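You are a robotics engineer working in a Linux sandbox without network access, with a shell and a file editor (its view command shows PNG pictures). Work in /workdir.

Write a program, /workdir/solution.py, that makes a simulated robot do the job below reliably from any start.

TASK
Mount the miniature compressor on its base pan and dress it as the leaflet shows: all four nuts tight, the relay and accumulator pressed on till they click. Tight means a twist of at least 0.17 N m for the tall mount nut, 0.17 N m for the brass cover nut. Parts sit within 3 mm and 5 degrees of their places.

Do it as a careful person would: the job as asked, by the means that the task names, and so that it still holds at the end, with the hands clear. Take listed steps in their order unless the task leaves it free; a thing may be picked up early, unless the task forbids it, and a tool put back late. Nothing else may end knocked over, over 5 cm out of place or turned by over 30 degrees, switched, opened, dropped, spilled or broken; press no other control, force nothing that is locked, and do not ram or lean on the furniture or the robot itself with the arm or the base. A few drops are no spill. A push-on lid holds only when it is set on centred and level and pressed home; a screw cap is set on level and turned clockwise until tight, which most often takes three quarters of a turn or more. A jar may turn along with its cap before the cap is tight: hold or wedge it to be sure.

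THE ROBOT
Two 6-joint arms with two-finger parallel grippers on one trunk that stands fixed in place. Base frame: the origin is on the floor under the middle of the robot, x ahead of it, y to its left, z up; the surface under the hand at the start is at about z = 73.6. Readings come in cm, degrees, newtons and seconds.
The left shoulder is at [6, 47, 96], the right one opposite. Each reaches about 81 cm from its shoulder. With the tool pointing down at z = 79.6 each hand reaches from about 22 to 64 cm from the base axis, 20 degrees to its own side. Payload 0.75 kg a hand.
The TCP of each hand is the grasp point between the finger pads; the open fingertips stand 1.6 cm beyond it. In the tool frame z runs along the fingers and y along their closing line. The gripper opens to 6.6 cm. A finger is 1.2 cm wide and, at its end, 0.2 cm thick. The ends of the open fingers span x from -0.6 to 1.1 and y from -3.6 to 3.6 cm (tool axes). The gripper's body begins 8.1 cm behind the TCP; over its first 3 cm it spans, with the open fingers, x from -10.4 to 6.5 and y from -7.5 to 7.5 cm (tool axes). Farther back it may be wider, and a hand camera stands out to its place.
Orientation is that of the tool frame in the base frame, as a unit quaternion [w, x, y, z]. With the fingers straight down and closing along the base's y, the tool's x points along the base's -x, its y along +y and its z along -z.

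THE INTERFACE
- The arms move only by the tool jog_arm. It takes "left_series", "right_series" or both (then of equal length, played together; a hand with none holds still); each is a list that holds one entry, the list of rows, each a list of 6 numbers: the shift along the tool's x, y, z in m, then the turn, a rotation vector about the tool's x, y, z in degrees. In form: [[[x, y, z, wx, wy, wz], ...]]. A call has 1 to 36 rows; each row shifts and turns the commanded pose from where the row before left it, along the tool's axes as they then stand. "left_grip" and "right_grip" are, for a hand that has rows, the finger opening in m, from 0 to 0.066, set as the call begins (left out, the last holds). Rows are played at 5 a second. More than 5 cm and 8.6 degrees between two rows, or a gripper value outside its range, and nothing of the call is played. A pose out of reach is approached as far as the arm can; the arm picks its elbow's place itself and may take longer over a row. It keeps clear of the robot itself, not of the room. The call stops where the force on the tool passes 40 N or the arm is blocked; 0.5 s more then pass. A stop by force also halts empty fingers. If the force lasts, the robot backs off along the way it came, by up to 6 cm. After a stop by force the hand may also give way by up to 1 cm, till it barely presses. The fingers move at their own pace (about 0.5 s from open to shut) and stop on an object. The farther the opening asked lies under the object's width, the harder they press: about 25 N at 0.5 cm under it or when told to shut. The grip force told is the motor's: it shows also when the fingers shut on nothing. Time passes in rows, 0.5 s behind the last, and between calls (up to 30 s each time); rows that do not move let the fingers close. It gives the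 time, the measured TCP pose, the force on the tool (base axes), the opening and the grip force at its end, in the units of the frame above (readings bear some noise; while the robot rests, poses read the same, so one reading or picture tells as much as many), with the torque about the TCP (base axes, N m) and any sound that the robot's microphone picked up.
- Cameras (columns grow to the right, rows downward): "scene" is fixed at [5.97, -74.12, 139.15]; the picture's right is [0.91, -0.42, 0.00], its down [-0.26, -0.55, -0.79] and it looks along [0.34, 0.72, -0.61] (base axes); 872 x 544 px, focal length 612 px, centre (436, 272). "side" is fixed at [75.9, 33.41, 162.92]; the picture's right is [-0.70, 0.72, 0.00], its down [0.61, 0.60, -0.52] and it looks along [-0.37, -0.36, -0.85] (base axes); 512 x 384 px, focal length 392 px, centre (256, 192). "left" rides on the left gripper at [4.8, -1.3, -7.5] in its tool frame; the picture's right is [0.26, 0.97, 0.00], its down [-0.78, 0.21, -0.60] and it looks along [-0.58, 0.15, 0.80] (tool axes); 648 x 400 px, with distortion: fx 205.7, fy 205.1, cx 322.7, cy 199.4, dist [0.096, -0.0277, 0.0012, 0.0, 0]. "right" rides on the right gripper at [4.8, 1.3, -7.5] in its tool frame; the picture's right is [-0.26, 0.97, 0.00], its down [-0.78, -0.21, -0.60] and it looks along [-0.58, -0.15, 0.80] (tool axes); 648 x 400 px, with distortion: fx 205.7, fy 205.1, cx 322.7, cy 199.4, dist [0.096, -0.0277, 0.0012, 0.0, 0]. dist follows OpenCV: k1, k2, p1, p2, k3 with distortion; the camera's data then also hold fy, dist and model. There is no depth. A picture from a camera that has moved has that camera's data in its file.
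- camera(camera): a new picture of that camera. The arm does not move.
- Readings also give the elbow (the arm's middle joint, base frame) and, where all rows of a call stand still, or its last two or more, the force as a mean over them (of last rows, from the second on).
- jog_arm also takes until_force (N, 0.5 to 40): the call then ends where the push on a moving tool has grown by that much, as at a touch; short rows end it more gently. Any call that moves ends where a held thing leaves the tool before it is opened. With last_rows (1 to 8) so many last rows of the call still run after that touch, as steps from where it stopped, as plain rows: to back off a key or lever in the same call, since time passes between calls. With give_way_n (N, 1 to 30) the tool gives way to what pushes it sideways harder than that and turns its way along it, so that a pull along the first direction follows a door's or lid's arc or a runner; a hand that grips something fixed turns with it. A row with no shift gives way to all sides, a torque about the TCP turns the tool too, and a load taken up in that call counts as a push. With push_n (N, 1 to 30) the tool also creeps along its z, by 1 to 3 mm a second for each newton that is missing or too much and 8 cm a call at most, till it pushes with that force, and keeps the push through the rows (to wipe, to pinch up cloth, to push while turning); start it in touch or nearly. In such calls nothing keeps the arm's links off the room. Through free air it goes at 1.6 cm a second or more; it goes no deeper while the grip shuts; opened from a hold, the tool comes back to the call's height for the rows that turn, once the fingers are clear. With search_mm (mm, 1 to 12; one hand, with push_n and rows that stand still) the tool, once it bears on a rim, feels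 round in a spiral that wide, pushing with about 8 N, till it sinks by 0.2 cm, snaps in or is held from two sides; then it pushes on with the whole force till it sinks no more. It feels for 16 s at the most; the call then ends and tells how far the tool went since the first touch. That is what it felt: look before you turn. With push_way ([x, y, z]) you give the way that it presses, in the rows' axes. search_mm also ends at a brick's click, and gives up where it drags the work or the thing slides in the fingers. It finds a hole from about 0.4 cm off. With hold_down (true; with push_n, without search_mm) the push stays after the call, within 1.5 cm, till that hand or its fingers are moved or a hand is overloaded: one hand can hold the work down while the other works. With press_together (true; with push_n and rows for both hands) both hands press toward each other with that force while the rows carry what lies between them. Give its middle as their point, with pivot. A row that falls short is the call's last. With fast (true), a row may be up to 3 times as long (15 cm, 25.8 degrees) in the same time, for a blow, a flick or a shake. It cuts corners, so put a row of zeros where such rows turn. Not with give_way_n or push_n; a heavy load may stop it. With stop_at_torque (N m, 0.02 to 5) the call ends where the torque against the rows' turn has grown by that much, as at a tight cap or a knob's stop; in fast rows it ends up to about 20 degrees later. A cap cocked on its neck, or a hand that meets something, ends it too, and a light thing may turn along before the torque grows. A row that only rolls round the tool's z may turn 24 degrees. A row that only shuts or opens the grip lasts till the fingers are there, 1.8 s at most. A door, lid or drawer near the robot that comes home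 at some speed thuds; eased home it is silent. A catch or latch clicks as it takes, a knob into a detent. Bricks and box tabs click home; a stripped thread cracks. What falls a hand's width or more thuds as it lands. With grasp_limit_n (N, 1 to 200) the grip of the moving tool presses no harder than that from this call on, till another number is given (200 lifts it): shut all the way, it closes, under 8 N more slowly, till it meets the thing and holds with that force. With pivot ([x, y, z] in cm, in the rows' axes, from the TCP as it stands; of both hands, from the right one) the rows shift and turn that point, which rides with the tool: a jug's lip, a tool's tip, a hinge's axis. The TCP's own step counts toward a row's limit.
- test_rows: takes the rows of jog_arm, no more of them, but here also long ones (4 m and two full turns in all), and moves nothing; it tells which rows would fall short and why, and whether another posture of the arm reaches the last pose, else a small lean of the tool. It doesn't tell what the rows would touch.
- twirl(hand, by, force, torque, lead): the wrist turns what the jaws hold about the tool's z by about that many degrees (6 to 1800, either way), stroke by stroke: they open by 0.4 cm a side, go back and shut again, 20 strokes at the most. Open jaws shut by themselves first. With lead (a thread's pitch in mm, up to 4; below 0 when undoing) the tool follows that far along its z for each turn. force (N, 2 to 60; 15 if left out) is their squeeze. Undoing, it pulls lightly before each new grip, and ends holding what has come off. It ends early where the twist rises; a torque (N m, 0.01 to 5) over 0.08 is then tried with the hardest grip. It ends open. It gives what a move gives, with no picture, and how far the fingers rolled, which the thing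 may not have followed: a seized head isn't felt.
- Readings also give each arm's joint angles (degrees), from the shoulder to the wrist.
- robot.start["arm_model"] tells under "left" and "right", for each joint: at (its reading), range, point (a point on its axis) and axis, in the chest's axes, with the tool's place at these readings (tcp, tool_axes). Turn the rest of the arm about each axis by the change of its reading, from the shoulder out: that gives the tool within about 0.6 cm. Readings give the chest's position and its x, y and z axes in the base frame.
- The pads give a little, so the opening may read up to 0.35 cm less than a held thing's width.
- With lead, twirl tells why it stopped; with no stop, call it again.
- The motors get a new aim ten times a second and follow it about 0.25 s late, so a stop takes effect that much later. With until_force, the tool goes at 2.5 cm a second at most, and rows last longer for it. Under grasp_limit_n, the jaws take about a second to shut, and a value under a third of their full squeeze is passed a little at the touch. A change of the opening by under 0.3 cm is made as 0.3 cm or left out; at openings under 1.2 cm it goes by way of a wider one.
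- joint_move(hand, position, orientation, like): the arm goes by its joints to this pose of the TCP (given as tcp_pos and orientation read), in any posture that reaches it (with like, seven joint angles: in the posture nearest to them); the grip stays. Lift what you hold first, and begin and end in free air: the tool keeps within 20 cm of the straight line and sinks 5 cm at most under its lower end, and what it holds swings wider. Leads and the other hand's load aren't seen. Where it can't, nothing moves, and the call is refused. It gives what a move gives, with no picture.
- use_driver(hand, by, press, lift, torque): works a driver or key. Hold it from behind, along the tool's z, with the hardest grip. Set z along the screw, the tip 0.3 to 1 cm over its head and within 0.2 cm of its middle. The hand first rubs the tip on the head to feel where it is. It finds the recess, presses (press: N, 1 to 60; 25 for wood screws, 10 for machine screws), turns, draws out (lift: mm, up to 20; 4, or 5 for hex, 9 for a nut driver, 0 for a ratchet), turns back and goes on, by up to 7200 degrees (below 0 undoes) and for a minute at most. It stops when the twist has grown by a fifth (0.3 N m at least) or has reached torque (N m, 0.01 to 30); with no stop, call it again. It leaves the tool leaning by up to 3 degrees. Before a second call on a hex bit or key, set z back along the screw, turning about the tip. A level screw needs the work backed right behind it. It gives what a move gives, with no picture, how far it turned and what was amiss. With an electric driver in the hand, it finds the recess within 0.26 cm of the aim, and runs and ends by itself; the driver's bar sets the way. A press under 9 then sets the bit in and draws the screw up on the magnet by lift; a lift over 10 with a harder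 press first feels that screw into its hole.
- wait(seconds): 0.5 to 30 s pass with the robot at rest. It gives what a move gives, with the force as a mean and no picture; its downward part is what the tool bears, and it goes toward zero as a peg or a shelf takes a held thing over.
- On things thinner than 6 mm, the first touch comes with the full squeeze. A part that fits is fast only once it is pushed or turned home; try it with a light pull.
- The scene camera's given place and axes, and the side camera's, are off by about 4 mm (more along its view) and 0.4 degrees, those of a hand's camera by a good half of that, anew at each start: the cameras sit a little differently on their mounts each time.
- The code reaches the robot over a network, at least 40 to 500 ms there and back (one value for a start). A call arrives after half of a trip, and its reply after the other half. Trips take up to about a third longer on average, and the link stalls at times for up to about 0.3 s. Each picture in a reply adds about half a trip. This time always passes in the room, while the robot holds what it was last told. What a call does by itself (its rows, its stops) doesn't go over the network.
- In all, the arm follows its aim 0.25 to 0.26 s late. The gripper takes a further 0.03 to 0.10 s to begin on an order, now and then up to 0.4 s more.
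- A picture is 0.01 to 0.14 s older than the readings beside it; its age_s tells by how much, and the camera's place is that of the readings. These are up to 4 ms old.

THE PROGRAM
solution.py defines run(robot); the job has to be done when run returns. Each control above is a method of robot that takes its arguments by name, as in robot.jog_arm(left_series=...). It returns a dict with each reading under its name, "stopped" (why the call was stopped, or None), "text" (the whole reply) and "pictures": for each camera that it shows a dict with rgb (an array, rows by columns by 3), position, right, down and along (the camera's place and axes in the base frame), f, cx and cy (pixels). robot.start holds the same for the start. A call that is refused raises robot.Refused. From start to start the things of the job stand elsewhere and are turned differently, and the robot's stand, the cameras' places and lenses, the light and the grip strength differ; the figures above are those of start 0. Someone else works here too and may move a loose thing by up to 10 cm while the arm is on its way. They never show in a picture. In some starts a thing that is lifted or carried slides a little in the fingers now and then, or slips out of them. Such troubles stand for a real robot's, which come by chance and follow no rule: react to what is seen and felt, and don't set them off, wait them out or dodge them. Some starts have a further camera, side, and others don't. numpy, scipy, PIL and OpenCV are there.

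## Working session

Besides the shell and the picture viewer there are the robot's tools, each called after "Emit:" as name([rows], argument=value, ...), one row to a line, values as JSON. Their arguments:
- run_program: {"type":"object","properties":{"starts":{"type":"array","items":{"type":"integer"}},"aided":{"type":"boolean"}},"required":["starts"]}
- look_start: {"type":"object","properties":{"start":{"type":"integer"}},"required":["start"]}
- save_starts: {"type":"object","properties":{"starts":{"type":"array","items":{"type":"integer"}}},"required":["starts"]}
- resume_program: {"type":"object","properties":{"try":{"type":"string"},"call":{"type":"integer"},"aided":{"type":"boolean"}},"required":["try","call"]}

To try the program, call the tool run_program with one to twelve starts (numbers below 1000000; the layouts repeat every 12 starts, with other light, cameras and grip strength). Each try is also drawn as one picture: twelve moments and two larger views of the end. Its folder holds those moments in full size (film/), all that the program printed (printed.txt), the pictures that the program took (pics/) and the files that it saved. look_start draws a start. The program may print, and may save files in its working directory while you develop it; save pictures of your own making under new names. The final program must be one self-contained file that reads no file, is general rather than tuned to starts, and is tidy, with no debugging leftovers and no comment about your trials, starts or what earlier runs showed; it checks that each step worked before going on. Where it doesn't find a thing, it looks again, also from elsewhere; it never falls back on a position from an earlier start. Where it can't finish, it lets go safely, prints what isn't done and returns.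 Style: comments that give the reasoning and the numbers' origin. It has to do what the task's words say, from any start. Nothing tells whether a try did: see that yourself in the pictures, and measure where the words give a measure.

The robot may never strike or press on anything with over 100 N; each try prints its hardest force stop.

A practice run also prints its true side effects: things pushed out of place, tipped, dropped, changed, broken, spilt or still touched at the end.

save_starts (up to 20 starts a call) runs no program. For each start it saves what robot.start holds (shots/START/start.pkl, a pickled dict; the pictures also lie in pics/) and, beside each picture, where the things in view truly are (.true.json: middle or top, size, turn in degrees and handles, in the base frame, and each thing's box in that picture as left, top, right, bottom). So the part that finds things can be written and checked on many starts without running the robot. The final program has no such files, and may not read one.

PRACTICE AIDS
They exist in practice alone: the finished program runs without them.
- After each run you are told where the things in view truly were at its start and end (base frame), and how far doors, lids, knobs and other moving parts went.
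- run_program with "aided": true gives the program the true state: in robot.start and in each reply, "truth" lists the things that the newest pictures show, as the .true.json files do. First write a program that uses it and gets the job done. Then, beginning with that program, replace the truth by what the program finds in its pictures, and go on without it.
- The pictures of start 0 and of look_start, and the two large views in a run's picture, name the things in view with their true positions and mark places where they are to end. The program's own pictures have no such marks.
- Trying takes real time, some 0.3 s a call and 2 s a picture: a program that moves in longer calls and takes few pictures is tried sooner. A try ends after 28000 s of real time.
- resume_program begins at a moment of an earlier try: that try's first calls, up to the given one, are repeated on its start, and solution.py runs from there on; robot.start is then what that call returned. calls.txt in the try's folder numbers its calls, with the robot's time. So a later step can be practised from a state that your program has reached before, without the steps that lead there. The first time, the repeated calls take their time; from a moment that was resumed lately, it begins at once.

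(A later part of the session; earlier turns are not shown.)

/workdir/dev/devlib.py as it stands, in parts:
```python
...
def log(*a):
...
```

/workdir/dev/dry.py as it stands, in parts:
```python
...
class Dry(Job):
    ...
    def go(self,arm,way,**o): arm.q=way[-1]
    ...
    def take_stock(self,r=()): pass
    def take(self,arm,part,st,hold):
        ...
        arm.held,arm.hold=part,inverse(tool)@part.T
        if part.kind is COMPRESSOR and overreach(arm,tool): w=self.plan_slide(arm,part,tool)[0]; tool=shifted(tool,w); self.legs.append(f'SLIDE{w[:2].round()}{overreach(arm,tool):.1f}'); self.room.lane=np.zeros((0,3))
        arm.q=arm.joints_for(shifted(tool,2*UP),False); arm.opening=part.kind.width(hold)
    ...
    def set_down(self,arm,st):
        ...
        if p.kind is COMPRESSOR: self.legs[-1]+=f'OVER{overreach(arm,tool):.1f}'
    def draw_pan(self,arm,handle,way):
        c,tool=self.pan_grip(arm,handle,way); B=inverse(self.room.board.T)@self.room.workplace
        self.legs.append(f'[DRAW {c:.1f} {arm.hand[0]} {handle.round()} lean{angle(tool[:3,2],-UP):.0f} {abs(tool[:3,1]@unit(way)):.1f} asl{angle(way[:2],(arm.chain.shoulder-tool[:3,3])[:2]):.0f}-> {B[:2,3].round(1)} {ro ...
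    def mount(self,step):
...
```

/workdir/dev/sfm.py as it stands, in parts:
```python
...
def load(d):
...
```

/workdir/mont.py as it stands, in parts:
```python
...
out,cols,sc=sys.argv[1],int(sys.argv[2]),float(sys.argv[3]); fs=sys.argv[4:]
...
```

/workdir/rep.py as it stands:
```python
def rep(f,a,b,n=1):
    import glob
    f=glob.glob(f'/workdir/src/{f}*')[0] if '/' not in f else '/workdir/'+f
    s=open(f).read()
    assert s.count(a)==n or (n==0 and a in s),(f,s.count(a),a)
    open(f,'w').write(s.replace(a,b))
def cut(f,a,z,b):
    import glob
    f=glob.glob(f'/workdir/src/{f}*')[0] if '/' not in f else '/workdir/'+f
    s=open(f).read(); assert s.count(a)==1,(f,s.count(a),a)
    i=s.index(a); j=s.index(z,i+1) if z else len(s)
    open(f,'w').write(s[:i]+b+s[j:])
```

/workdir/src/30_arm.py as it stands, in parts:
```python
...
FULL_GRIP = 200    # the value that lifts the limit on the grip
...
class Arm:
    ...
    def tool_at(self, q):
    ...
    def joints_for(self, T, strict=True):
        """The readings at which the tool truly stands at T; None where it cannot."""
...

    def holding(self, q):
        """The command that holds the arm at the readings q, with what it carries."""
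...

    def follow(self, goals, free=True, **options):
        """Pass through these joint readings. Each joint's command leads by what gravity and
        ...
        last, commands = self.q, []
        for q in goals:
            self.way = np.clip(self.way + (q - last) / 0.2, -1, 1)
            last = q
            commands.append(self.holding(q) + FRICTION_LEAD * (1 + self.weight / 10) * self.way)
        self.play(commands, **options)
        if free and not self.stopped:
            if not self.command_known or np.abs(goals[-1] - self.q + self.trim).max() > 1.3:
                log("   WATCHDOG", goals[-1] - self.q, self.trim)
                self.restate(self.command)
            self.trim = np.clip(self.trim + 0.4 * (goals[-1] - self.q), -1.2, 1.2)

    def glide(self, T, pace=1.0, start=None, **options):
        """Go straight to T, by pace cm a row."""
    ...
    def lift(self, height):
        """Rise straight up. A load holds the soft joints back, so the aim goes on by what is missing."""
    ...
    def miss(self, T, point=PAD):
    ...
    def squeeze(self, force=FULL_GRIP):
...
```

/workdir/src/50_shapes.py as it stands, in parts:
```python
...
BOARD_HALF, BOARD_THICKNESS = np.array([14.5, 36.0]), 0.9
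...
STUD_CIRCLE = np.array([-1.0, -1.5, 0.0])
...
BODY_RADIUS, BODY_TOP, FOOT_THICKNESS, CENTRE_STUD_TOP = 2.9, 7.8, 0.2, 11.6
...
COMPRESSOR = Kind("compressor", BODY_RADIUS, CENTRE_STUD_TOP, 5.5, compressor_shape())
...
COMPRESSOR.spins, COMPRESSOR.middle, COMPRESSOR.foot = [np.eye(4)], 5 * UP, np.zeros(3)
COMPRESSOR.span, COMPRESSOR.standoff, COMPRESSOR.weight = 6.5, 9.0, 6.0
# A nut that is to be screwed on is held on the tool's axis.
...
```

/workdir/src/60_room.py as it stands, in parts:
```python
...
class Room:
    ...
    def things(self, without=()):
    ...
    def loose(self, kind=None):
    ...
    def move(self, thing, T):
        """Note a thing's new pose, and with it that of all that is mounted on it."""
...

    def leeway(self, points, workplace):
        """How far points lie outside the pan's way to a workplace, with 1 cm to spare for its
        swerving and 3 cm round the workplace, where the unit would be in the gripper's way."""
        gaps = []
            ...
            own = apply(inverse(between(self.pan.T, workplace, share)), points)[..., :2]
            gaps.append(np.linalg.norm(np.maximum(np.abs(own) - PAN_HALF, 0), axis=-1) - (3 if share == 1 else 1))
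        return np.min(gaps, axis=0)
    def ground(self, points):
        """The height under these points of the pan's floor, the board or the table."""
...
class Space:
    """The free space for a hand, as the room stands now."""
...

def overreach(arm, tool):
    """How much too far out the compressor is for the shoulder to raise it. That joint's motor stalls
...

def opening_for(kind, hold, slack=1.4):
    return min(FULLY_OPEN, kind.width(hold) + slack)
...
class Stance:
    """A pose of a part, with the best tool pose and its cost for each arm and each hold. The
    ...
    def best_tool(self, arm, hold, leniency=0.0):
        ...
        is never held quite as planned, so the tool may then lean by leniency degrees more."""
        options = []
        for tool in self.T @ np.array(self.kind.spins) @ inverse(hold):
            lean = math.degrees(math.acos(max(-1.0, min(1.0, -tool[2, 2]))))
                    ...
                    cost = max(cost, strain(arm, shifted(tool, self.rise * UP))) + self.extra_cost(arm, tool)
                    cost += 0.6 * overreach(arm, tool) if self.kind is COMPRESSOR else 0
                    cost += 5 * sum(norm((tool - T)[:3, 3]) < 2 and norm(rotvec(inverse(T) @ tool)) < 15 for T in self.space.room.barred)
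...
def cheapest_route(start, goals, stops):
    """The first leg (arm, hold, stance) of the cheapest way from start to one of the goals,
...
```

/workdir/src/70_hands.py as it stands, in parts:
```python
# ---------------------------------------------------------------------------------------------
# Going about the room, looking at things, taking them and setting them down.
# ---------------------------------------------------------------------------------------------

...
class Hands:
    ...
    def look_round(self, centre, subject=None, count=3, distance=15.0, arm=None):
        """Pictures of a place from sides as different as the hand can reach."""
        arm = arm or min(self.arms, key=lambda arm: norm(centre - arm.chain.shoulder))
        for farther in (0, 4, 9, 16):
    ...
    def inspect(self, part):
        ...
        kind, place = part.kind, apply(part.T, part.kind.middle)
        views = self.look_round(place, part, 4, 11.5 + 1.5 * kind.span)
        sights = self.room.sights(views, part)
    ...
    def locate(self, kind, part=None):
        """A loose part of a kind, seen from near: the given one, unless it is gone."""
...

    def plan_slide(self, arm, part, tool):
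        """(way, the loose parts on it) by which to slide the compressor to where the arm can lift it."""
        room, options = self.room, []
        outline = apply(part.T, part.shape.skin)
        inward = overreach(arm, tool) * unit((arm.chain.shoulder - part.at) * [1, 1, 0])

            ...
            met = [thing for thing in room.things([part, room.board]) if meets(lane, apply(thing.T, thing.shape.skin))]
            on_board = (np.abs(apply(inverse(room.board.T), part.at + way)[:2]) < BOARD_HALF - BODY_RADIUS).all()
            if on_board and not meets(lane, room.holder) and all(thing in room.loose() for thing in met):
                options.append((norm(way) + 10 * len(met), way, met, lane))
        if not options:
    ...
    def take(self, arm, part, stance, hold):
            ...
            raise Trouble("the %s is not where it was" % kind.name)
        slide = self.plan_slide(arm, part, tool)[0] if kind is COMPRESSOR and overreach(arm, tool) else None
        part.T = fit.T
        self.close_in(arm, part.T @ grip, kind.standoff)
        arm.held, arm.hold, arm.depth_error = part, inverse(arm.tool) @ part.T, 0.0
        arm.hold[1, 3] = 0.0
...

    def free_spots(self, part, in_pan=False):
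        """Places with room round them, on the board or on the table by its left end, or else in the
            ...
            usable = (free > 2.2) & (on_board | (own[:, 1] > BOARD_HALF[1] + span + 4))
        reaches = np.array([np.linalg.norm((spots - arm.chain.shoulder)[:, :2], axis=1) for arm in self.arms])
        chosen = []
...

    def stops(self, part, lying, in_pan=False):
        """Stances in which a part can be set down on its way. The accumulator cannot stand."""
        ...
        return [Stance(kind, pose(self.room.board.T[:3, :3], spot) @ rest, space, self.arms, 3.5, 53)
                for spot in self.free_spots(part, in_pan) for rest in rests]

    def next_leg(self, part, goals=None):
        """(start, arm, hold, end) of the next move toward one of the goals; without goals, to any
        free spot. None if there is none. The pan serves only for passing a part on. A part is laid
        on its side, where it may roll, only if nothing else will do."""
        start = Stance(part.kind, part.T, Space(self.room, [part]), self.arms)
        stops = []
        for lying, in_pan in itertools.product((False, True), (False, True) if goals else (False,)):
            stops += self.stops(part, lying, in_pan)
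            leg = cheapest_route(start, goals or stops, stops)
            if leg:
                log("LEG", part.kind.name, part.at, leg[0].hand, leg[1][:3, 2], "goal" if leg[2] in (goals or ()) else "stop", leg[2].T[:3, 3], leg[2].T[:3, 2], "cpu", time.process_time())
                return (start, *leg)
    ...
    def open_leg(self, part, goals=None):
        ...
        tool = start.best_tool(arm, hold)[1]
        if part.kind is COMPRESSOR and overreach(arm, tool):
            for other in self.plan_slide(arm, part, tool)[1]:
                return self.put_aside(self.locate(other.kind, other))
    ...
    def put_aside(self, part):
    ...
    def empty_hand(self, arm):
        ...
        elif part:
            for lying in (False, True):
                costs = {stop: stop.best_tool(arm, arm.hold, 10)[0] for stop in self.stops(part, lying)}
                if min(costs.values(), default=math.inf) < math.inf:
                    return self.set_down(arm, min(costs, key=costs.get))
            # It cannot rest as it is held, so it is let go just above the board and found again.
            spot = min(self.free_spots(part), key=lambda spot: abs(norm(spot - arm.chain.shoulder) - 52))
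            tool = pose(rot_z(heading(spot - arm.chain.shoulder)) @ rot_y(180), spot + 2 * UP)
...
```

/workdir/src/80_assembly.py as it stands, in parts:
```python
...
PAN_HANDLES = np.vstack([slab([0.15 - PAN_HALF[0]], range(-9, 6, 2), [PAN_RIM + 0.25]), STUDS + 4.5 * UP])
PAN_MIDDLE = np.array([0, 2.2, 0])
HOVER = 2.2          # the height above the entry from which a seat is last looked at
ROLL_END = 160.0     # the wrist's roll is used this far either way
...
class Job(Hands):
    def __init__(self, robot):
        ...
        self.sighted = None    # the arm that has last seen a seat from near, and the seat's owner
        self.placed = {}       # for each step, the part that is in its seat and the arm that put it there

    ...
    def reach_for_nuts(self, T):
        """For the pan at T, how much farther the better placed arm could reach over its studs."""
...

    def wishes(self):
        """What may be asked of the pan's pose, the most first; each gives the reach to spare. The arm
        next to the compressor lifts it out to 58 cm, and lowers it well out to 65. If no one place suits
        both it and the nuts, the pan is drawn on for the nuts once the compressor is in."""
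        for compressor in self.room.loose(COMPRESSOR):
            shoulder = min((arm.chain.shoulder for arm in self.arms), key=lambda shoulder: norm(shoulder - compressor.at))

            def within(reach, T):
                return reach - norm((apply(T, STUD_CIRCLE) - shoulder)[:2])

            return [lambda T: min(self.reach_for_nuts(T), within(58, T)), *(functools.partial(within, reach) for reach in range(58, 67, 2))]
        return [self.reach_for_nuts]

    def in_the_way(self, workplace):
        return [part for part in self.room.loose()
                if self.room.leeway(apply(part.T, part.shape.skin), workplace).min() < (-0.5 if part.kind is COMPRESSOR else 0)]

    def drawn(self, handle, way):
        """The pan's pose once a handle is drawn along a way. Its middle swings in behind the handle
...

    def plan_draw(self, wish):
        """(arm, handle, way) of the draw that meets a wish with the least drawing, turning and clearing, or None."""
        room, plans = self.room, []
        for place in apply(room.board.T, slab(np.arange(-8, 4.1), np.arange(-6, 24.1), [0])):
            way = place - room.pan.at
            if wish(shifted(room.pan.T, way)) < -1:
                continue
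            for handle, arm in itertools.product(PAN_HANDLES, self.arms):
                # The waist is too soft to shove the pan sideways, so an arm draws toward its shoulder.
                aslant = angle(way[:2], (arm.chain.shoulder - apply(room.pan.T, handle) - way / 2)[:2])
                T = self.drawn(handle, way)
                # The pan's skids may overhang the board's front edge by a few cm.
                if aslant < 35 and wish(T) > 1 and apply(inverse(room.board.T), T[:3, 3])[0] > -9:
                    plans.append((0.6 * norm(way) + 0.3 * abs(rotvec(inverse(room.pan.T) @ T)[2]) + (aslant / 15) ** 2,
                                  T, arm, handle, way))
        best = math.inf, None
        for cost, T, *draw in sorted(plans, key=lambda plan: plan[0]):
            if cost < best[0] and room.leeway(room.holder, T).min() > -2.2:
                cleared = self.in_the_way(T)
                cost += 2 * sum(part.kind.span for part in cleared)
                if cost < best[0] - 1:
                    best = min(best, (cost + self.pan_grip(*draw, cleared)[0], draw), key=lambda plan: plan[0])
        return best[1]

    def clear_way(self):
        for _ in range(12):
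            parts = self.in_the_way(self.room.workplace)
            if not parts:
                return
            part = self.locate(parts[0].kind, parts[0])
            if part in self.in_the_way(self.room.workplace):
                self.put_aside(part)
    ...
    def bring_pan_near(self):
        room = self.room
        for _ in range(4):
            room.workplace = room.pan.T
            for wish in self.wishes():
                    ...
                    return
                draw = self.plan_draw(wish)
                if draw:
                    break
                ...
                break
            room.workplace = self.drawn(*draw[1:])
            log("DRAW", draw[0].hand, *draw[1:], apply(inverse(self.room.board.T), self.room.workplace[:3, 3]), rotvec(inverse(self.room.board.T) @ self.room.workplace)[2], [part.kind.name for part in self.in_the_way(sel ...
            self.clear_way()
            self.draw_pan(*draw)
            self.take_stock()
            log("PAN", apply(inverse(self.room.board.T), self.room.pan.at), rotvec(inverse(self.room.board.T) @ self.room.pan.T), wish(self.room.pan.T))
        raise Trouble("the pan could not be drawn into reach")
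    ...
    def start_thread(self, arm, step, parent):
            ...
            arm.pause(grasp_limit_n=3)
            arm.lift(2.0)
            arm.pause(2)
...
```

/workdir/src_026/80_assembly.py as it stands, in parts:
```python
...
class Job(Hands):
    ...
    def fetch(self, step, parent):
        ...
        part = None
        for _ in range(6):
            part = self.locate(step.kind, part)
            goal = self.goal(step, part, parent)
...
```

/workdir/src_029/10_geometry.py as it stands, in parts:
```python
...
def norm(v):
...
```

View /workdir/v/a.png

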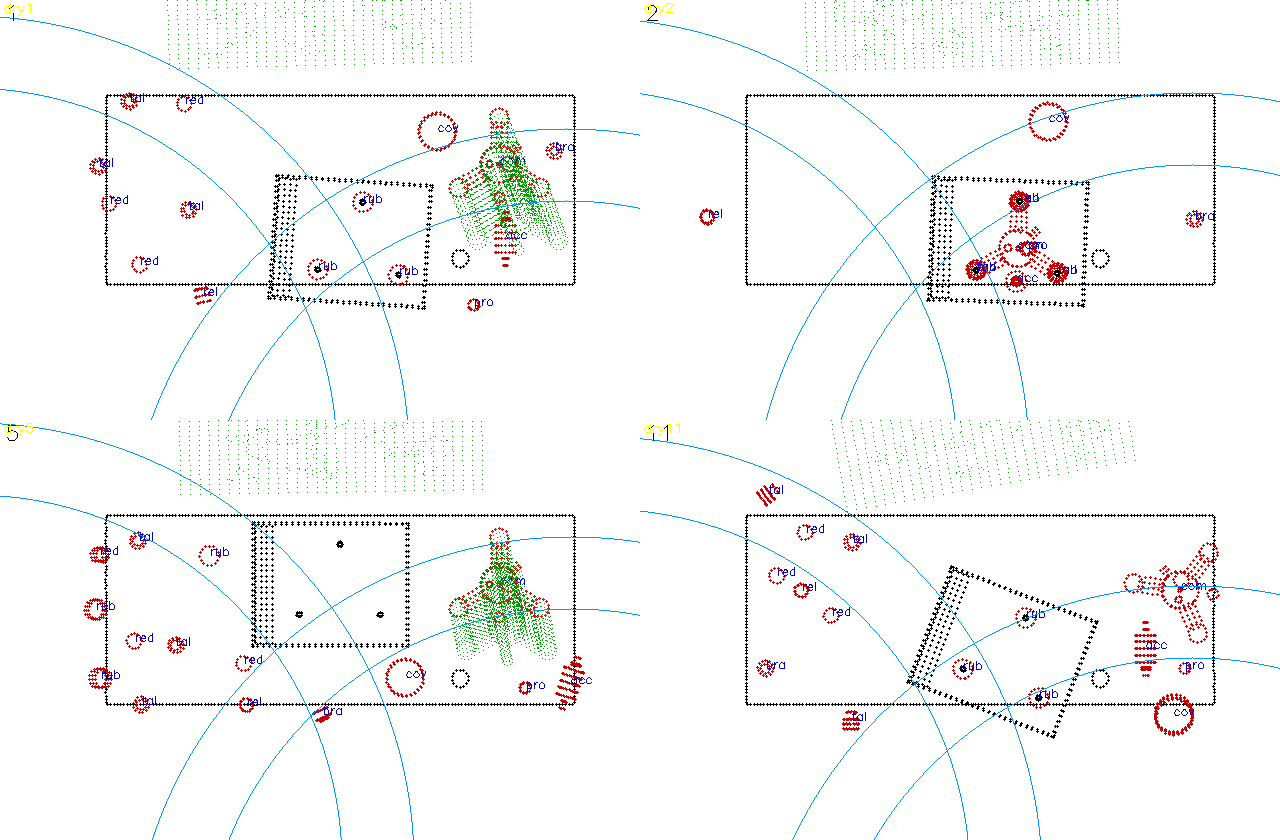

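```bash
cd /workdir && python3 - <<'E'
from rep import *
cut('70','    def free_spots(self, part, in_pan=False):','        reaches = np.array(','''    def free_spots(self, part, passing):
        """Places with room round them, on the board or on the table by its left end: some that both
        hands reach, and some near each. A part that is only passing may also stand in the pan, or where
        the pan or the compressor are to go."""
        room, span = self.room, part.kind.span
        own = np.array(slab(np.arange(-12, 12.1, 1.5), np.arange(-33, 48.1, 1.5), [0]))
        on_board = (np.abs(own[:, :2]) < BOARD_HALF - min(span, 4) - 1).all(1)
        spots = apply(room.board.T, own)
        spots[:, 2] = room.ground(spots)
        points = [room.clutter, room.holder] + [apply(thing.T, thing.shape.skin) for thing in room.things([part, room.board])]
        if not passing and part.kind is not COMPRESSOR:
            points.append(room.lane)
        free = spatial.cKDTree(np.vstack(points)[:, :2]).query(spots[:, :2])[0] - span
        if not passing:
            free = np.minimum(free, room.leeway(spots, room.workplace) + 1.2 - span)
        usable = (free > 1.5) & (on_board | (own[:, 1] > BOARD_HALF[1] + span + 3))
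''')
rep('70','def stops(self, part, lying, in_pan=False):','def stops(self, part, lying, passing):')
rep('70','self.free_spots(part, in_pan)','self.free_spots(part, passing)')
cut('70','    def next_leg(self, part, goals=None):','            if leg:','''    def next_leg(self, part, goals=None):
        """(start, arm, hold, end) of the next move toward one of the goals; without goals, toward any
        spot where it can stay. None if there is none. A part is laid on its side, where it may roll,
        only if nothing else will do."""
        start = Stance(part.kind, part.T, Space(self.room, [part]), self.arms)
        stops, lasting = [], []
        for lying, passing in itertools.product((False, True), repeat=2):
            more = self.stops(part, lying, passing)
            stops, lasting = stops + more, lasting + more * (not passing)
            leg = cheapest_route(start, goals or lasting, stops)
''')
rep('70','''            for lying in (False, True):
                costs = {stop: stop.best_tool(arm, arm.hold, 10)[0] for stop in self.stops(part, lying)}''','''            for lying, passing in itertools.product((False, True), repeat=2):
                costs = {stop: stop.best_tool(arm, arm.hold, 10)[0] for stop in self.stops(part, lying, passing)}''')
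rep('70','min(self.free_spots(part), key','min(self.free_spots(part, False), key')
rep('50','COMPRESSOR.weight = 6.5, 9.0, 6.0','COMPRESSOR.weight = 7.7, 9.0, 6.0')
rep('70','11.5 + 1.5 * kind.span','min(21, 11.5 + 1.5 * kind.span)')
rep('70','''                options.append((norm(way) + 10 * len(met), way, met, lane))''','''                crowding = -min(0, room.leeway(outline + way, room.workplace).min() + 1.5)
                options.append((norm(way) + 10 * len(met) + 20 * crowding, way, met, lane))''')
rep('80','''    def clear_way(self):
        for _ in range(12):
            parts = self.in_the_way(self.room.workplace)
''','''    def clear_way(self):
        for compressor in self.room.loose(COMPRESSOR):
            # Planning its slide marks the lane into which nothing is to be put.
            self.plan_slide(self.nearer_arm(compressor.at), compressor, compressor.T)
        for _ in range(20):
            parts = sorted(self.in_the_way(self.room.workplace), key=lambda part: -part.kind.span)
''')
rep('80','''            shoulder = min((arm.chain.shoulder for arm in self.arms), key=lambda shoulder: norm(shoulder - compressor.at))
''','''            shoulder = self.nearer_arm(compressor.at).chain.shoulder
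''')
rep('70','''    # Going about
''','''    def nearer_arm(self, place):
        return min(self.arms, key=lambda arm: norm(place - arm.chain.shoulder))

    # Going about
''')
rep('70','arm = arm or min(self.arms, key=lambda arm: norm(centre - arm.chain.shoulder))','arm = arm or self.nearer_arm(centre)')
E
cd dev; (python3 dry.py 1 2 > /tmp/d1.txt 2>&1 & python3 dry.py 11 5 > /tmp/d2.txt 2>&1; wait; cat /tmp/d1.txt /tmp/d2.txt); cd ..; python3 mont.py v/a.png 2 1 v/dry{1,2,5,11}.png
```

```text
L1 cpu 7 legs 11 looks 44 acc:l24>21L bra:r19>20 [DRAW 3.5 r [-9. -1.  2.] lean30 1.0 asl21-> [-8.  -1.6] -4] mou:l30>30 mou:r20>20! mou:l19>20! mou:l30>30 mou:r10>10! SLIDE[-7. -6.]0.1 com:r29(5)>30(3)OVER4.2! TROUBLE the pan could not be drawn into reach <module>/mount/bring_pan_near
L2 cpu 23 legs 27 looks 120 bra:r0>0 [DRAW 1.2 r [-9. -3.  2.] lean0 0.9 asl9-> [-7.9 -4.3] -2] mou:r32>10! mou:l10>10 mou:r20>20! mou:l10>10 mou:r20>20! cov:r30>30 SLIDE[-4. -1.]0.0 com:r20(3)>20OVER0.0! bus:r30>30 bus:r0>0! bus:l30>30! bus:l0>0 bus:r20>20! nut:l10>10 nut:r20>20 nut:r0>0! nut:l20>20 nut:r20>20 nut:r0>0! nut:l20>20 nut:r20>20 nut:r0>0! acc:r42(3)>50! pro:r0>0! TROUBLE the fingers cannot get at the relay <module>/mount/fetch/open_leg/make_room
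L11 cpu 2 legs 1 looks 0 TROUBLE the compressor stands too far out to be lifted <module>/bring_pan_near/clear_way/plan_slide
L5 cpu 35 legs 15 looks 64 pro:r1>1 SLIDE[-6. -2.]0.0 com:r30(5)>31OVER0.6 cov:r30>30 bra:r0>1L [DRAW 2.8 r [-9. -3.  2.] lean20 0.9 asl9-> [-7.9 -4.4] -2] mou:l30>30 mou:r20>20! mou:l10>20! mou:l1>20 mou:r20>20! acc:r33>31L SLIDE[-1. -0.]0.0 com:r30>30OVER1.7! TROUBLE the pan could not be drawn into reach <module>/mount/bring_pan_near
```

View /workdir/v/a.png

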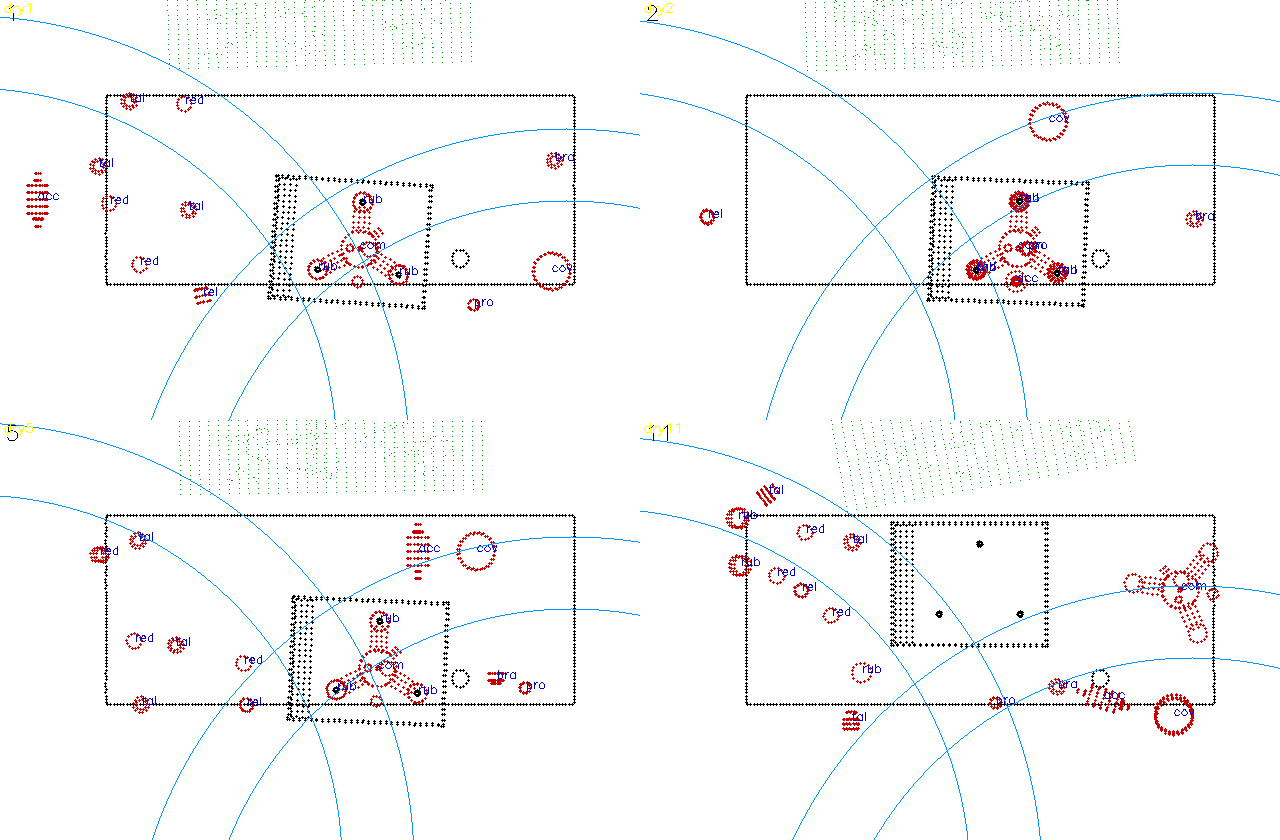

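```bash
cd /workdir && python3 - <<'E'
from rep import *
cut('60','def overreach(','def opening_for(','')
rep('60','0.6 * overreach(arm, tool)','0.6 * arm.overreach(tool)')
rep('30','''    def holding(self, q):''','''    def overreach(self, T):
        """How much too far out the tool is for the shoulder to raise the compressor. That joint's motor
        stalls with the middle of hand and load 53 cm from it; beyond, it can still hold and lower them."""
        return max(0.0, norm((apply(T, [0, 0, -6]) - self.chain.shoulder)[:2]) - 51.5)

    def holding(self, q):''')
rep('30','''    def follow(self, goals, free=True, **options):''','''    def without_shoulder(self, q, last):
        """The joints that give q's height and lean without raising the shoulder, and so farther out."""
        T = self.tool_at(q)
        for shift in np.arange(0, 20, 0.05):
            q = self.joints_for(shifted(T, shift * unit((T[:3, 3] - self.chain.shoulder) * [1, 1, 0])), strict=False)
            if q[1] >= last[1]:
                break
        return q

    def follow(self, goals, free=True, **options):''')
rep('30','''        for q in goals:
            self.way''','''        for q in goals:
            if self.weight and q[1] < last[1] and self.overreach(self.tool_at(last)) > 1.2:
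                q = self.without_shoulder(q, last)
            self.way''')
rep('30','(1 + self.weight / 10)','(1 + self.weight / 16)')
rep('30','np.abs(goals[-1] - self.q + self.trim)','np.abs(last - self.q + self.trim)')
rep('30','log("   WATCHDOG", goals[-1] - self.q','log("   WATCHDOG", last - self.q')
rep('30','0.4 * (goals[-1] - self.q)','0.4 * (last - self.q)')
rep('70','''    def plan_slide(self, arm, part, tool):
        """(way, the loose parts on it) by which to slide the compressor to where the arm can lift it."""''','''    def plan_slide(self, arm, part, nearer):
        """(way, the loose parts on it) by which to slide the compressor so much nearer to an arm. Its
        lane is then kept free."""''')
rep('70','inward = overreach(arm, tool) * unit(','inward = nearer * unit(')
rep('70','''        slide = self.plan_slide(arm, part, tool)[0] if kind is COMPRESSOR and overreach(arm, tool) else None
''','''        slide = self.plan_slide(arm, part, arm.overreach(tool))[0] if kind is COMPRESSOR else np.zeros(3)
''')
cut('70','        arm.held, arm.hold, arm.depth_error = part,','        arm.lift(2.0)','''        arm.hold, arm.depth_error = inverse(arm.tool) @ part.T, 0.0
        arm.hold[1, 3] = 0.0
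        arm.squeeze(8 if kind.rubber else FULL_GRIP)
        if norm(slide) > 0.5:
            arm.glide(shifted(arm.tool, slide + UP), 0.4, shifted(arm.tool, UP), free=False)
            log("  slid", slide, arm.miss(tool), arm.overreach(arm.tool), arm.force)
        arm.held = part
''')
rep('70','''        if part.kind is COMPRESSOR and overreach(arm, tool):
            for other in self.plan_slide(arm, part, tool)[1]:''','''        if part.kind is COMPRESSOR:
            for other in self.plan_slide(arm, part, arm.overreach(tool))[1]:''')
rep('70','if not passing and part.kind is not COMPRESSOR:','if not passing and room.loose(COMPRESSOR) not in ([], [part]):')
rep('70','''            on_board = (np.abs(apply(inverse(room.board.T), part.at + way)[:2]) < BOARD_HALF - BODY_RADIUS).all()
''','''            on_board = not nearer or (np.abs(apply(inverse(room.board.T), part.at + way)[:2]) < BOARD_HALF - BODY_RADIUS).all()
''')
cut('70','            for lying, passing in itertools.product((False, True), repeat=2):\n                costs','            # It cannot rest','''            def cost(stop):
                own, tool = stop.best_tool(arm, arm.hold, 10)
                return own if tool is None else own + arm.weight * max(0.0, arm.overreach(arm.tool) - arm.overreach(tool))

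            for lying, passing in itertools.product((False, True), repeat=2):
                stop = min(self.stops(part, lying, passing), key=cost, default=None)
                if stop and cost(stop) < math.inf:
                    return self.set_down(arm, stop)
''')
rep('80','''            # Planning its slide marks the lane into which nothing is to be put.
            self.plan_slide(self.nearer_arm(compressor.at), compressor, compressor.T)
''','''            arm = self.nearer_arm(compressor.at)
            self.plan_slide(arm, compressor, max(0.0, norm((compressor.at - arm.chain.shoulder)[:2]) - LIFTING_REACH))
''')
rep('80','HOVER = 2.2 ','''# Points of the pan that have to be over the board, or it tips on its skids when the accumulator is pressed.
PAN_BEARING = np.array([[-2, -10.5, 0], [-2, 10.5, 0], [-5.5, 0, 0]])
LIFTING_REACH = 56   # how far from its shoulder a leaning hand can lift the compressor
HOVER = 2.2 ''')
cut('80','    def wishes(self):','    def in_the_way(','''    def wishes(self):
        """What may be asked of the pan's pose, the most first; each gives the cm to spare. Where no
        one place suits the nuts and the arm next to the compressor, the compressor goes in first, as
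        near as leaves the pan 5 cm to come forward in its second draw."""
        for compressor in self.room.loose(COMPRESSOR):
            def within(reach, T):
                return reach - norm((apply(T, STUD_CIRCLE) - self.nearer_arm(compressor.at).chain.shoulder)[:2])

            return [lambda T: min(within(LIFTING_REACH + 2, T), self.reach_for_nuts(T)),
                    *(lambda T, more=more: min(within(LIFTING_REACH + more, T), self.from_edge(T) - 4) for more in (3, 6, 9, 11, 13))]
        return [self.reach_for_nuts]

    def from_edge(self, T):
        """How much nearer to the board's front edge the pan could stand."""
        return apply(inverse(self.room.board.T) @ T, PAN_BEARING)[:, 0].min() + BOARD_HALF[0]

''')
cut('80','    def plan_draw(self, wish):','    def clear_way(','''    def plan_draw(self, wish):
        """(workplace, arm, handle, way) that meets a wish with the least drawing, turning and clearing,
        or None. Of a long way only a part is drawn, so that another handle can undo the pan's turn."""
        room, plans = self.room, []
        for place in apply(room.board.T, slab(np.arange(-8, 4.1), np.arange(-6, 26.1), [0])):
            whole = place - room.pan.at
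            if wish(shifted(room.pan.T, whole)) < -2:
                continue
            way = whole / (1 + norm(whole) // 16)
            for handle, arm in itertools.product(PAN_HANDLES, self.arms):
                # The waist is too soft to shove the pan sideways, so an arm draws toward its shoulder.
                aslant = angle(way[:2], (arm.chain.shoulder - apply(room.pan.T, handle) - whole / 2)[:2])
                T = shifted(self.drawn(handle, way), whole - way)
                if aslant < 38 and self.from_edge(T) > 0 and wish(T) > 1:
                    plans.append((0.6 * norm(whole) + 0.3 * abs(rotvec(inverse(room.board.T) @ T)[2]) + (aslant / 15) ** 2,
                                  T, arm, handle, way))
        best = math.inf, None
        for cost, T, *draw in sorted(plans, key=lambda plan: plan[0]):
            if cost < best[0] and room.leeway(room.holder, T).min() > -2.2:
                cleared = self.in_the_way(T)
                cost += 2 * sum(part.kind.span for part in cleared)
                if cost < best[0] - 1:
                    best = min(best, (cost + self.pan_grip(*draw, cleared)[0], (T, *draw)), key=lambda plan: plan[0])
        return best[1]

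''')
rep('80','''                draw = self.plan_draw(wish)
                if draw:''','''                plan = self.plan_draw(wish)
                if plan:''')
rep('80','room.workplace = self.drawn(*draw[1:])','room.workplace, *draw = plan')
rep('80','''        for _ in range(4):
            room.workplace''','''        for _ in range(6):
            room.workplace''')
rep('dev/dry.py',"if part.kind is COMPRESSOR and overreach(arm,tool): w=self.plan_slide(arm,part,tool)[0]","if part.kind is COMPRESSOR and arm.overreach(tool): w=self.plan_slide(arm,part,arm.overreach(tool))[0]")
rep('dev/dry.py',"overreach(arm,tool)","arm.overreach(tool)",0)
rep('dev/dry.py',"; self.room.lane=np.zeros((0,3))","")
rep('dev/dry.py',"B=inverse(self.room.board.T)@self.room.workplace","B=inverse(self.room.board.T)@self.drawn(handle,way)")
rep('dev/dry.py',"self.room.move(self.room.pan,self.room.workplace)","self.room.move(self.room.pan,self.drawn(handle,way))")
E
cd dev; (python3 dry.py 1 2 > /tmp/d1.txt 2>&1 & python3 dry.py 11 5 > /tmp/d2.txt 2>&1; wait; cat /tmp/d1.txt /tmp/d2.txt); cd ..; python3 mont.py v/a.png 2 1 v/dry{1,2,5,11}.png
```

```text
L1 cpu 19 legs 20 looks 68 SLIDE[-7. -6.]0.1 com:r29(5)>30(5)OVER6.8 acc:l24>21L bra:r1>1 [DRAW 3.5 r [-9. -5.  2.] lean20 0.8 asl4-> [-3.9 -4.2] -1] mou:l9>9 mou:r30>30! mou:l19>20! mou:l9>9 mou:r30>30! SLIDE[-7. -1.]0.0 com:r30(5)>30(4)OVER6.3! nut:l1>1 bus:l1>1 rel:l2>1L [DRAW 3.5 l [-5.  5.  4.] lean30 0.9 asl27-> [-7.1  6.4] -28] bus:l1>1 bus:l1>1 [DRAW 2.6 l [-5. -8.  4.] lean20 1.0 asl29-> [-5.3 11.3] -54] TROUBLE the pan could not be drawn into reach <module>/mount/bring_pan_near
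L2 cpu 24 legs 27 looks 120 bra:r0>0 [DRAW 1.2 r [-9. -3.  2.] lean0 0.9 asl9-> [-7.9 -4.3] -2] mou:r32>10! mou:l10>10 mou:r20>20! mou:l10>10 mou:r20>20! cov:r30>30 SLIDE[-4. -1.]0.0 com:r20(3)>20OVER0.0! bus:r30>30 bus:r0>0! bus:l30>30! bus:l0>0 bus:r20>20! nut:l10>10 nut:r20>20 nut:r0>0! nut:l20>20 nut:r20>20 nut:r0>0! nut:l20>20 nut:r20>20 nut:r0>0! acc:r42(3)>50! pro:r0>0! TROUBLE the fingers cannot get at the relay <module>/mount/fetch/open_leg/make_room
L11 cpu 68 legs 21 looks 160 bra:r10>10 bra:r0>0 bra:r0>0 bra:r0>0 bra:r0>0 bra:r0>0 bra:r0>0 bra:r0>0 bra:r0>0 bra:r0>0 bra:r0>0 bra:r0>0 bra:r0>0 bra:r0>0 bra:r0>0 bra:r0>0 bra:r0>0 bra:r0>0 bra:r0>0 bra:r0>0 TROUBLE the pan's way could not be cleared <module>/bring_pan_near/clear_way
Traceback (most recent call last):
  File "/workdir/dev/dry.py", line 45, in <module>
    for st in STEPS: J.mount(st)
                     ~~~~~~~^^^^
  File "/workdir/dev/dry.py", line 31, in mount
    self.bring_pan_near(); arm=self.fetch(step,parent); p=arm.held; self.set_down(arm,self.goal(step,p,parent)); p.parent=parent; self.placed[step]=1; self.legs[-1]+='!'
                               ~~~~~~~~~~^^^^^^^^^^^^^
  File "/workdir/src/80_assembly.py", line 216, in fetch
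    leg = self.open_leg(part, [goal])
  File "/workdir/src/70_hands.py", line 373, in open_leg
    return self.put_aside(self.locate(other.kind, other))
           ~~~~~~~~~~~~~~^^^^^^^^^^^^^^^^^^^^^^^^^^^^^^^^
  File "/workdir/src/70_hands.py", line 381, in put_aside
    self.set_down(arm, stop)
    ~~~~~~~~~~~~~^^^^^^^^^^^
  File "/workdir/dev/dry.py", line 23, in set_down
    c,tool=st.best_tool(arm,arm.hold,10); self.travel(arm,shifted(tool,st.rise*UP)); p=arm.held; p.T=tool@arm.hold; arm.held=None
                                                          ~~~~~~~^^^^^^^^^^^^^^^^^
  File "/workdir/src/10_geometry.py", line 69, in shifted
    return pose(T[:3, :3], T[:3, 3] + by)
                ~^^^^^^^^
TypeError: 'NoneType' object is not subscriptable
```

View /workdir/v/a.png

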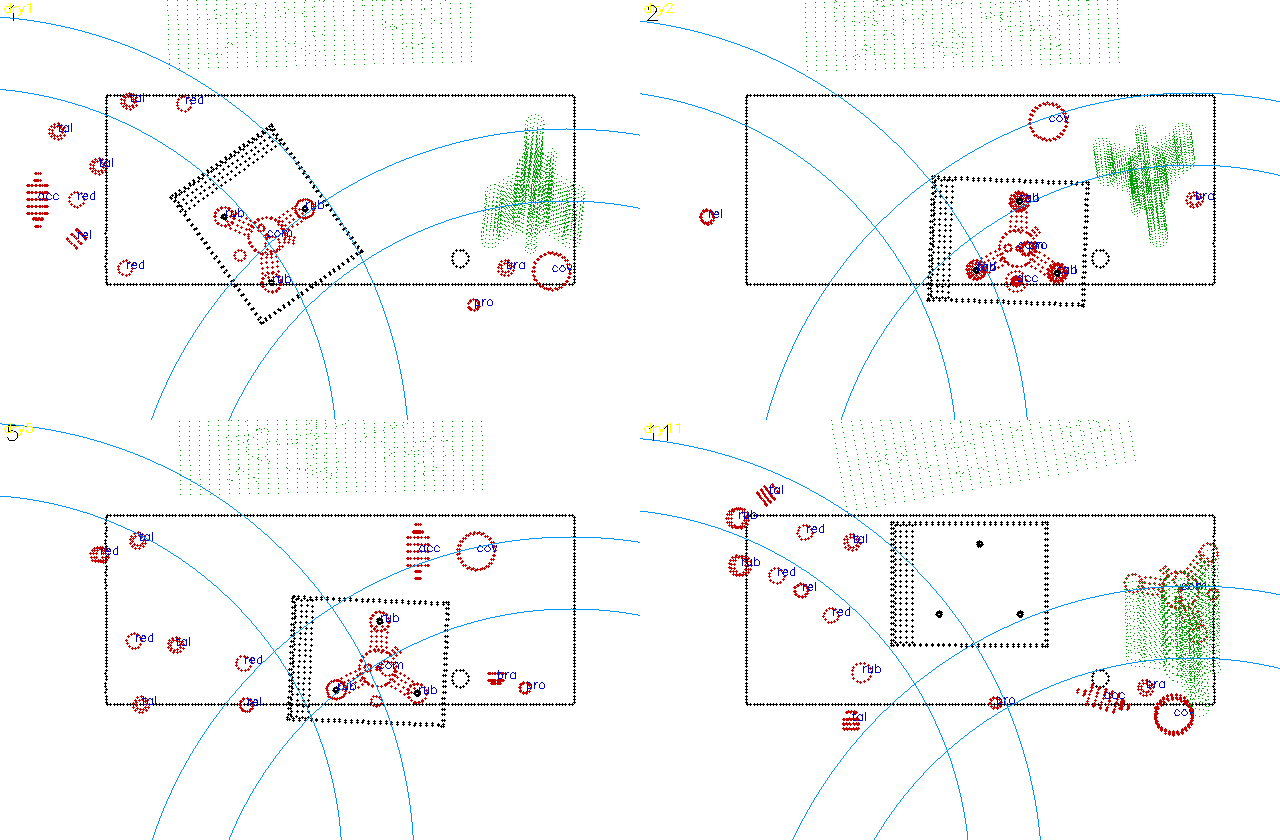

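```bash
cd /workdir && cat mx; ./lg 028_start1 | grep -n "drawn" | head -30; python3 - <<'E'
import json,glob
for f in glob.glob('/workdir/shots/1/pics/*scene*.true.json')[:1]:
    d=json.load(open(f))
    for t in (d if isinstance(d,list) else d['things']):
        if any(k in t['name'] for k in ('pan','board','miniature')): print(t)
E
```

```text
#!/bin/bash
# mx FILE: build an experiment
cd /workdir; cat src/*.py dev/devlib.py $1 > solution.py; python3 -c "import solution"
273: drawn [-0.74 0.65 0.05] [ 13.7 -13.9 -2.2] 0.78
275: drawn [-1.85 1.75 0.02] [ 13.2 -14.5 -2.6] 0.78
277: drawn [-2.93 2.75 0.03] [ 12.8 -13.4 -3.5] 0.78
279: drawn [-4.02 3.84 0.01] [ 12.3 -13.7 -3.1] 0.78
281: drawn [-5.07 4.95 0.02] [ 11.3 -12.9 -4. ] 0.77
283: drawn [-5.93 5.96 0. ] [ 11.2 -13.3 0.4] 0.77
285: drawn [-6.91 7.07 0. ] [ 11. -12.7 -0.5] 0.76
287: drawn [-7.8 8.1 0.03] [ 12.3 -12.2 0.6] 0.76
289: drawn [-8.92 9.35 0.04] [ 9.4 -11.9 -0.4] 0.76
291: drawn [-9.79 10.4 0.06] [ 9.3 -10.6 -1.6] 0.76
293: drawn [-10.77 11.4 0.08] [ 9.4 -11. -2.6] 0.76
295: drawn [-11.84 12.45 0.12] [ 9.9 -9.4 -3.6] 0.76
297: drawn [-12.68 13.29 0.16] [10.2 -8.9 -3.6] 0.76
300: drawn [-13.65 14.36 0.2 ] [-0.8 2.1 0. ] 0.00
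346: drawn [-0.27 0.22 0.04] [ 14.3 -13.3 -2.9] 0.78
348: drawn [-1.44 1.21 0.05] [ 13. -12.8 -4.7] 0.78
350: drawn [-1.48 1.25 0.04] [ 7.5 -10.8 -5.3] 0.77
352: drawn [-1.58 1.62 0.06] [ 1.5 -5.5 -5.8] 0.78
{'name': 'miniature compressor', 'centre': [66.5, -24.5, 80.7], 'size': [15.2, 14.6, 11.6], 'yaw': -79.0, 'tilt': 0, 'foot_top_z': [74.9, 86.5], 'handles': [[65.2, -24.8, 80.4]], 'box': [487, 346, 575, 437]}
{'name': 'beige kit board', 'centre': [56.7, -1.5, 75.1], 'size': [72.0, 29.0, 2.3], 'yaw': -79.0, 'tilt': 0, 'foot_top_z': [74.0, 76.3], 'box': [323, 193, 627, 505]}
```

```bash
cd /workdir && python3 - <<'E'
from rep import *
rep('80','''the compressor goes in first, as
        near as leaves the pan 5 cm to come forward in its second draw."""''','''the compressor goes in first, as
        near to that arm as may be."""''')
rep('80','*(lambda T, more=more: min(within(LIFTING_REACH + more, T), self.from_edge(T) - 4) for more in (3, 6, 9, 11, 13))]','*(functools.partial(within, LIFTING_REACH + more) for more in (3, 7, 10))]')
rep('80','''        """(workplace, arm, handle, way) that meets a wish with the least drawing, turning and clearing,
        or None. Of a long way only a part is drawn, so that another handle can undo the pan's turn."""''','''        """(workplace, arm, handle, way) that meets a wish with the least drawing, turning and clearing, or None."""''')
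cut('80','            whole = place - room.pan.at','        best = math.inf, None','''            way = place - room.pan.at
            if wish(shifted(room.pan.T, way)) < -2:
                continue
            for handle, arm in itertools.product(PAN_HANDLES, self.arms):
                # The waist is too soft to shove the pan sideways, so an arm moves it in line with its shoulder.
                aslant = 90 - abs(90 - angle(way[:2], (arm.chain.shoulder - apply(room.pan.T, handle) - way / 2)[:2]))
                T = self.drawn(handle, way)
                if aslant < 30 and self.from_edge(T) > 0 and wish(T) > 1:
                    plans.append((0.6 * norm(way) + 0.3 * abs(rotvec(inverse(room.board.T) @ T)[2]) + (aslant / 15) ** 2,
                                  T, arm, handle, way))
        fixed = np.vstack([room.holder] + [apply(part.T, part.shape.skin) for part in self.unmoved])
''')
rep('80','room.leeway(room.holder, T).min() > -2.2:','room.leeway(fixed, T, 0.8).min() > -0.5:')
rep('60','def leeway(self, points, workplace):','def leeway(self, points, workplace, margin=3.0):')
rep('60','swerving and 3 cm round the workplace','swerving and a margin round the workplace')
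rep('60','(3 if share == 1 else 1)','(margin if share == 1 else 1)')
rep('80','room.leeway(fixed, T, 0.8).min() > -0.5:','room.leeway(fixed, T, 1.5).min() > -0.7:')
rep('80','''        return [part for part in self.room.loose()
                if self.room.leeway(apply(part.T, part.shape.skin), workplace).min() < (-0.5 if part.kind is COMPRESSOR else 0)]''','''        return [part for part in self.room.loose() if part not in self.unmoved
                and self.room.leeway(apply(part.T, part.shape.skin), workplace, 1.2 if part.kind is COMPRESSOR else 3).min() < 0]''')
rep('80','''        self.placed = {} ''','''        self.unmoved = []      # parts that could not be got out of the pan's way
        self.placed = {} ''')
cut('80','        for _ in range(20):\n            parts = sorted','    def draw_pan(','''        for _ in range(20):
            parts = self.in_the_way(self.room.workplace)
            if not parts:
                return True
            movable = next((part for part in sorted(parts, key=lambda part: -part.kind.span) if self.next_leg(part)), None)
            part = movable or parts[0]
            part = self.locate(part.kind, part)
            if part in self.in_the_way(self.room.workplace):
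                if not self.next_leg(part):
                    if movable:
                        continue
                    self.unmoved.append(part)
                    return False
                self.put_aside(part)
        raise Trouble("the pan's way could not be cleared")

''')
rep('80','''    def clear_way(self):
''','''    def clear_way(self):
        """Move the loose parts out of the pan's way, the big ones first. Returns whether that could be done."""
''')
rep('80','''            else:
                break
            room.workplace, *draw''','''            else:
                # From the board's front it cannot be drawn sideways, so it is first pushed back.
                plan = self.plan_draw(lambda T: self.from_edge(T) - min(11.5, self.from_edge(room.pan.T) + 8))
                if not plan:
                    break
            room.workplace, *draw''')
rep('80','''            self.clear_way()
            self.draw_pan(*draw)
            self.take_stock()
''','''            if self.clear_way():
                self.draw_pan(*draw)
                self.unmoved = []
                self.take_stock()
''')
rep('60','''        options = []
        for tool in self.T''','''        if len(self.kind.spins) > 1 and abs(hold[1, 2]) < 0.7:
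            hold = hold @ pose(rot_z(heading(hold[1]) - 90))
        options = []
        for tool in self.T''')
E
cd dev; (python3 dry.py 1 2 > /tmp/d1.txt 2>&1 & python3 dry.py 11 5 > /tmp/d2.txt 2>&1; wait; cat /tmp/d1.txt /tmp/d2.txt); cd ..; python3 mont.py v/a.png 2 1 v/dry{1,2,5,11}.png
```

```text
Traceback (most recent call last):
  File "/workdir/dev/dry.py", line 44, in <module>
    J.bring_pan_near()
    ~~~~~~~~~~~~~~~~^^
  File "/workdir/src/80_assembly.py", line 182, in bring_pan_near
    plan = self.plan_draw(wish)
  File "/workdir/src/80_assembly.py", line 112, in plan_draw
    fixed = np.vstack([room.holder] + [apply(part.T, part.shape.skin) for part in self.unmoved])
                                                                                  ^^^^^^^^^^^^
AttributeError: 'Dry' object has no attribute 'unmoved'
Traceback (most recent call last):
  File "/workdir/dev/dry.py", line 44, in <module>
    J.bring_pan_near()
    ~~~~~~~~~~~~~~~~^^
  File "/workdir/src/80_assembly.py", line 182, in bring_pan_near
    plan = self.plan_draw(wish)
  File "/workdir/src/80_assembly.py", line 112, in plan_draw
    fixed = np.vstack([room.holder] + [apply(part.T, part.shape.skin) for part in self.unmoved])
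                                                                                  ^^^^^^^^^^^^
AttributeError: 'Dry' object has no attribute 'unmoved'
```

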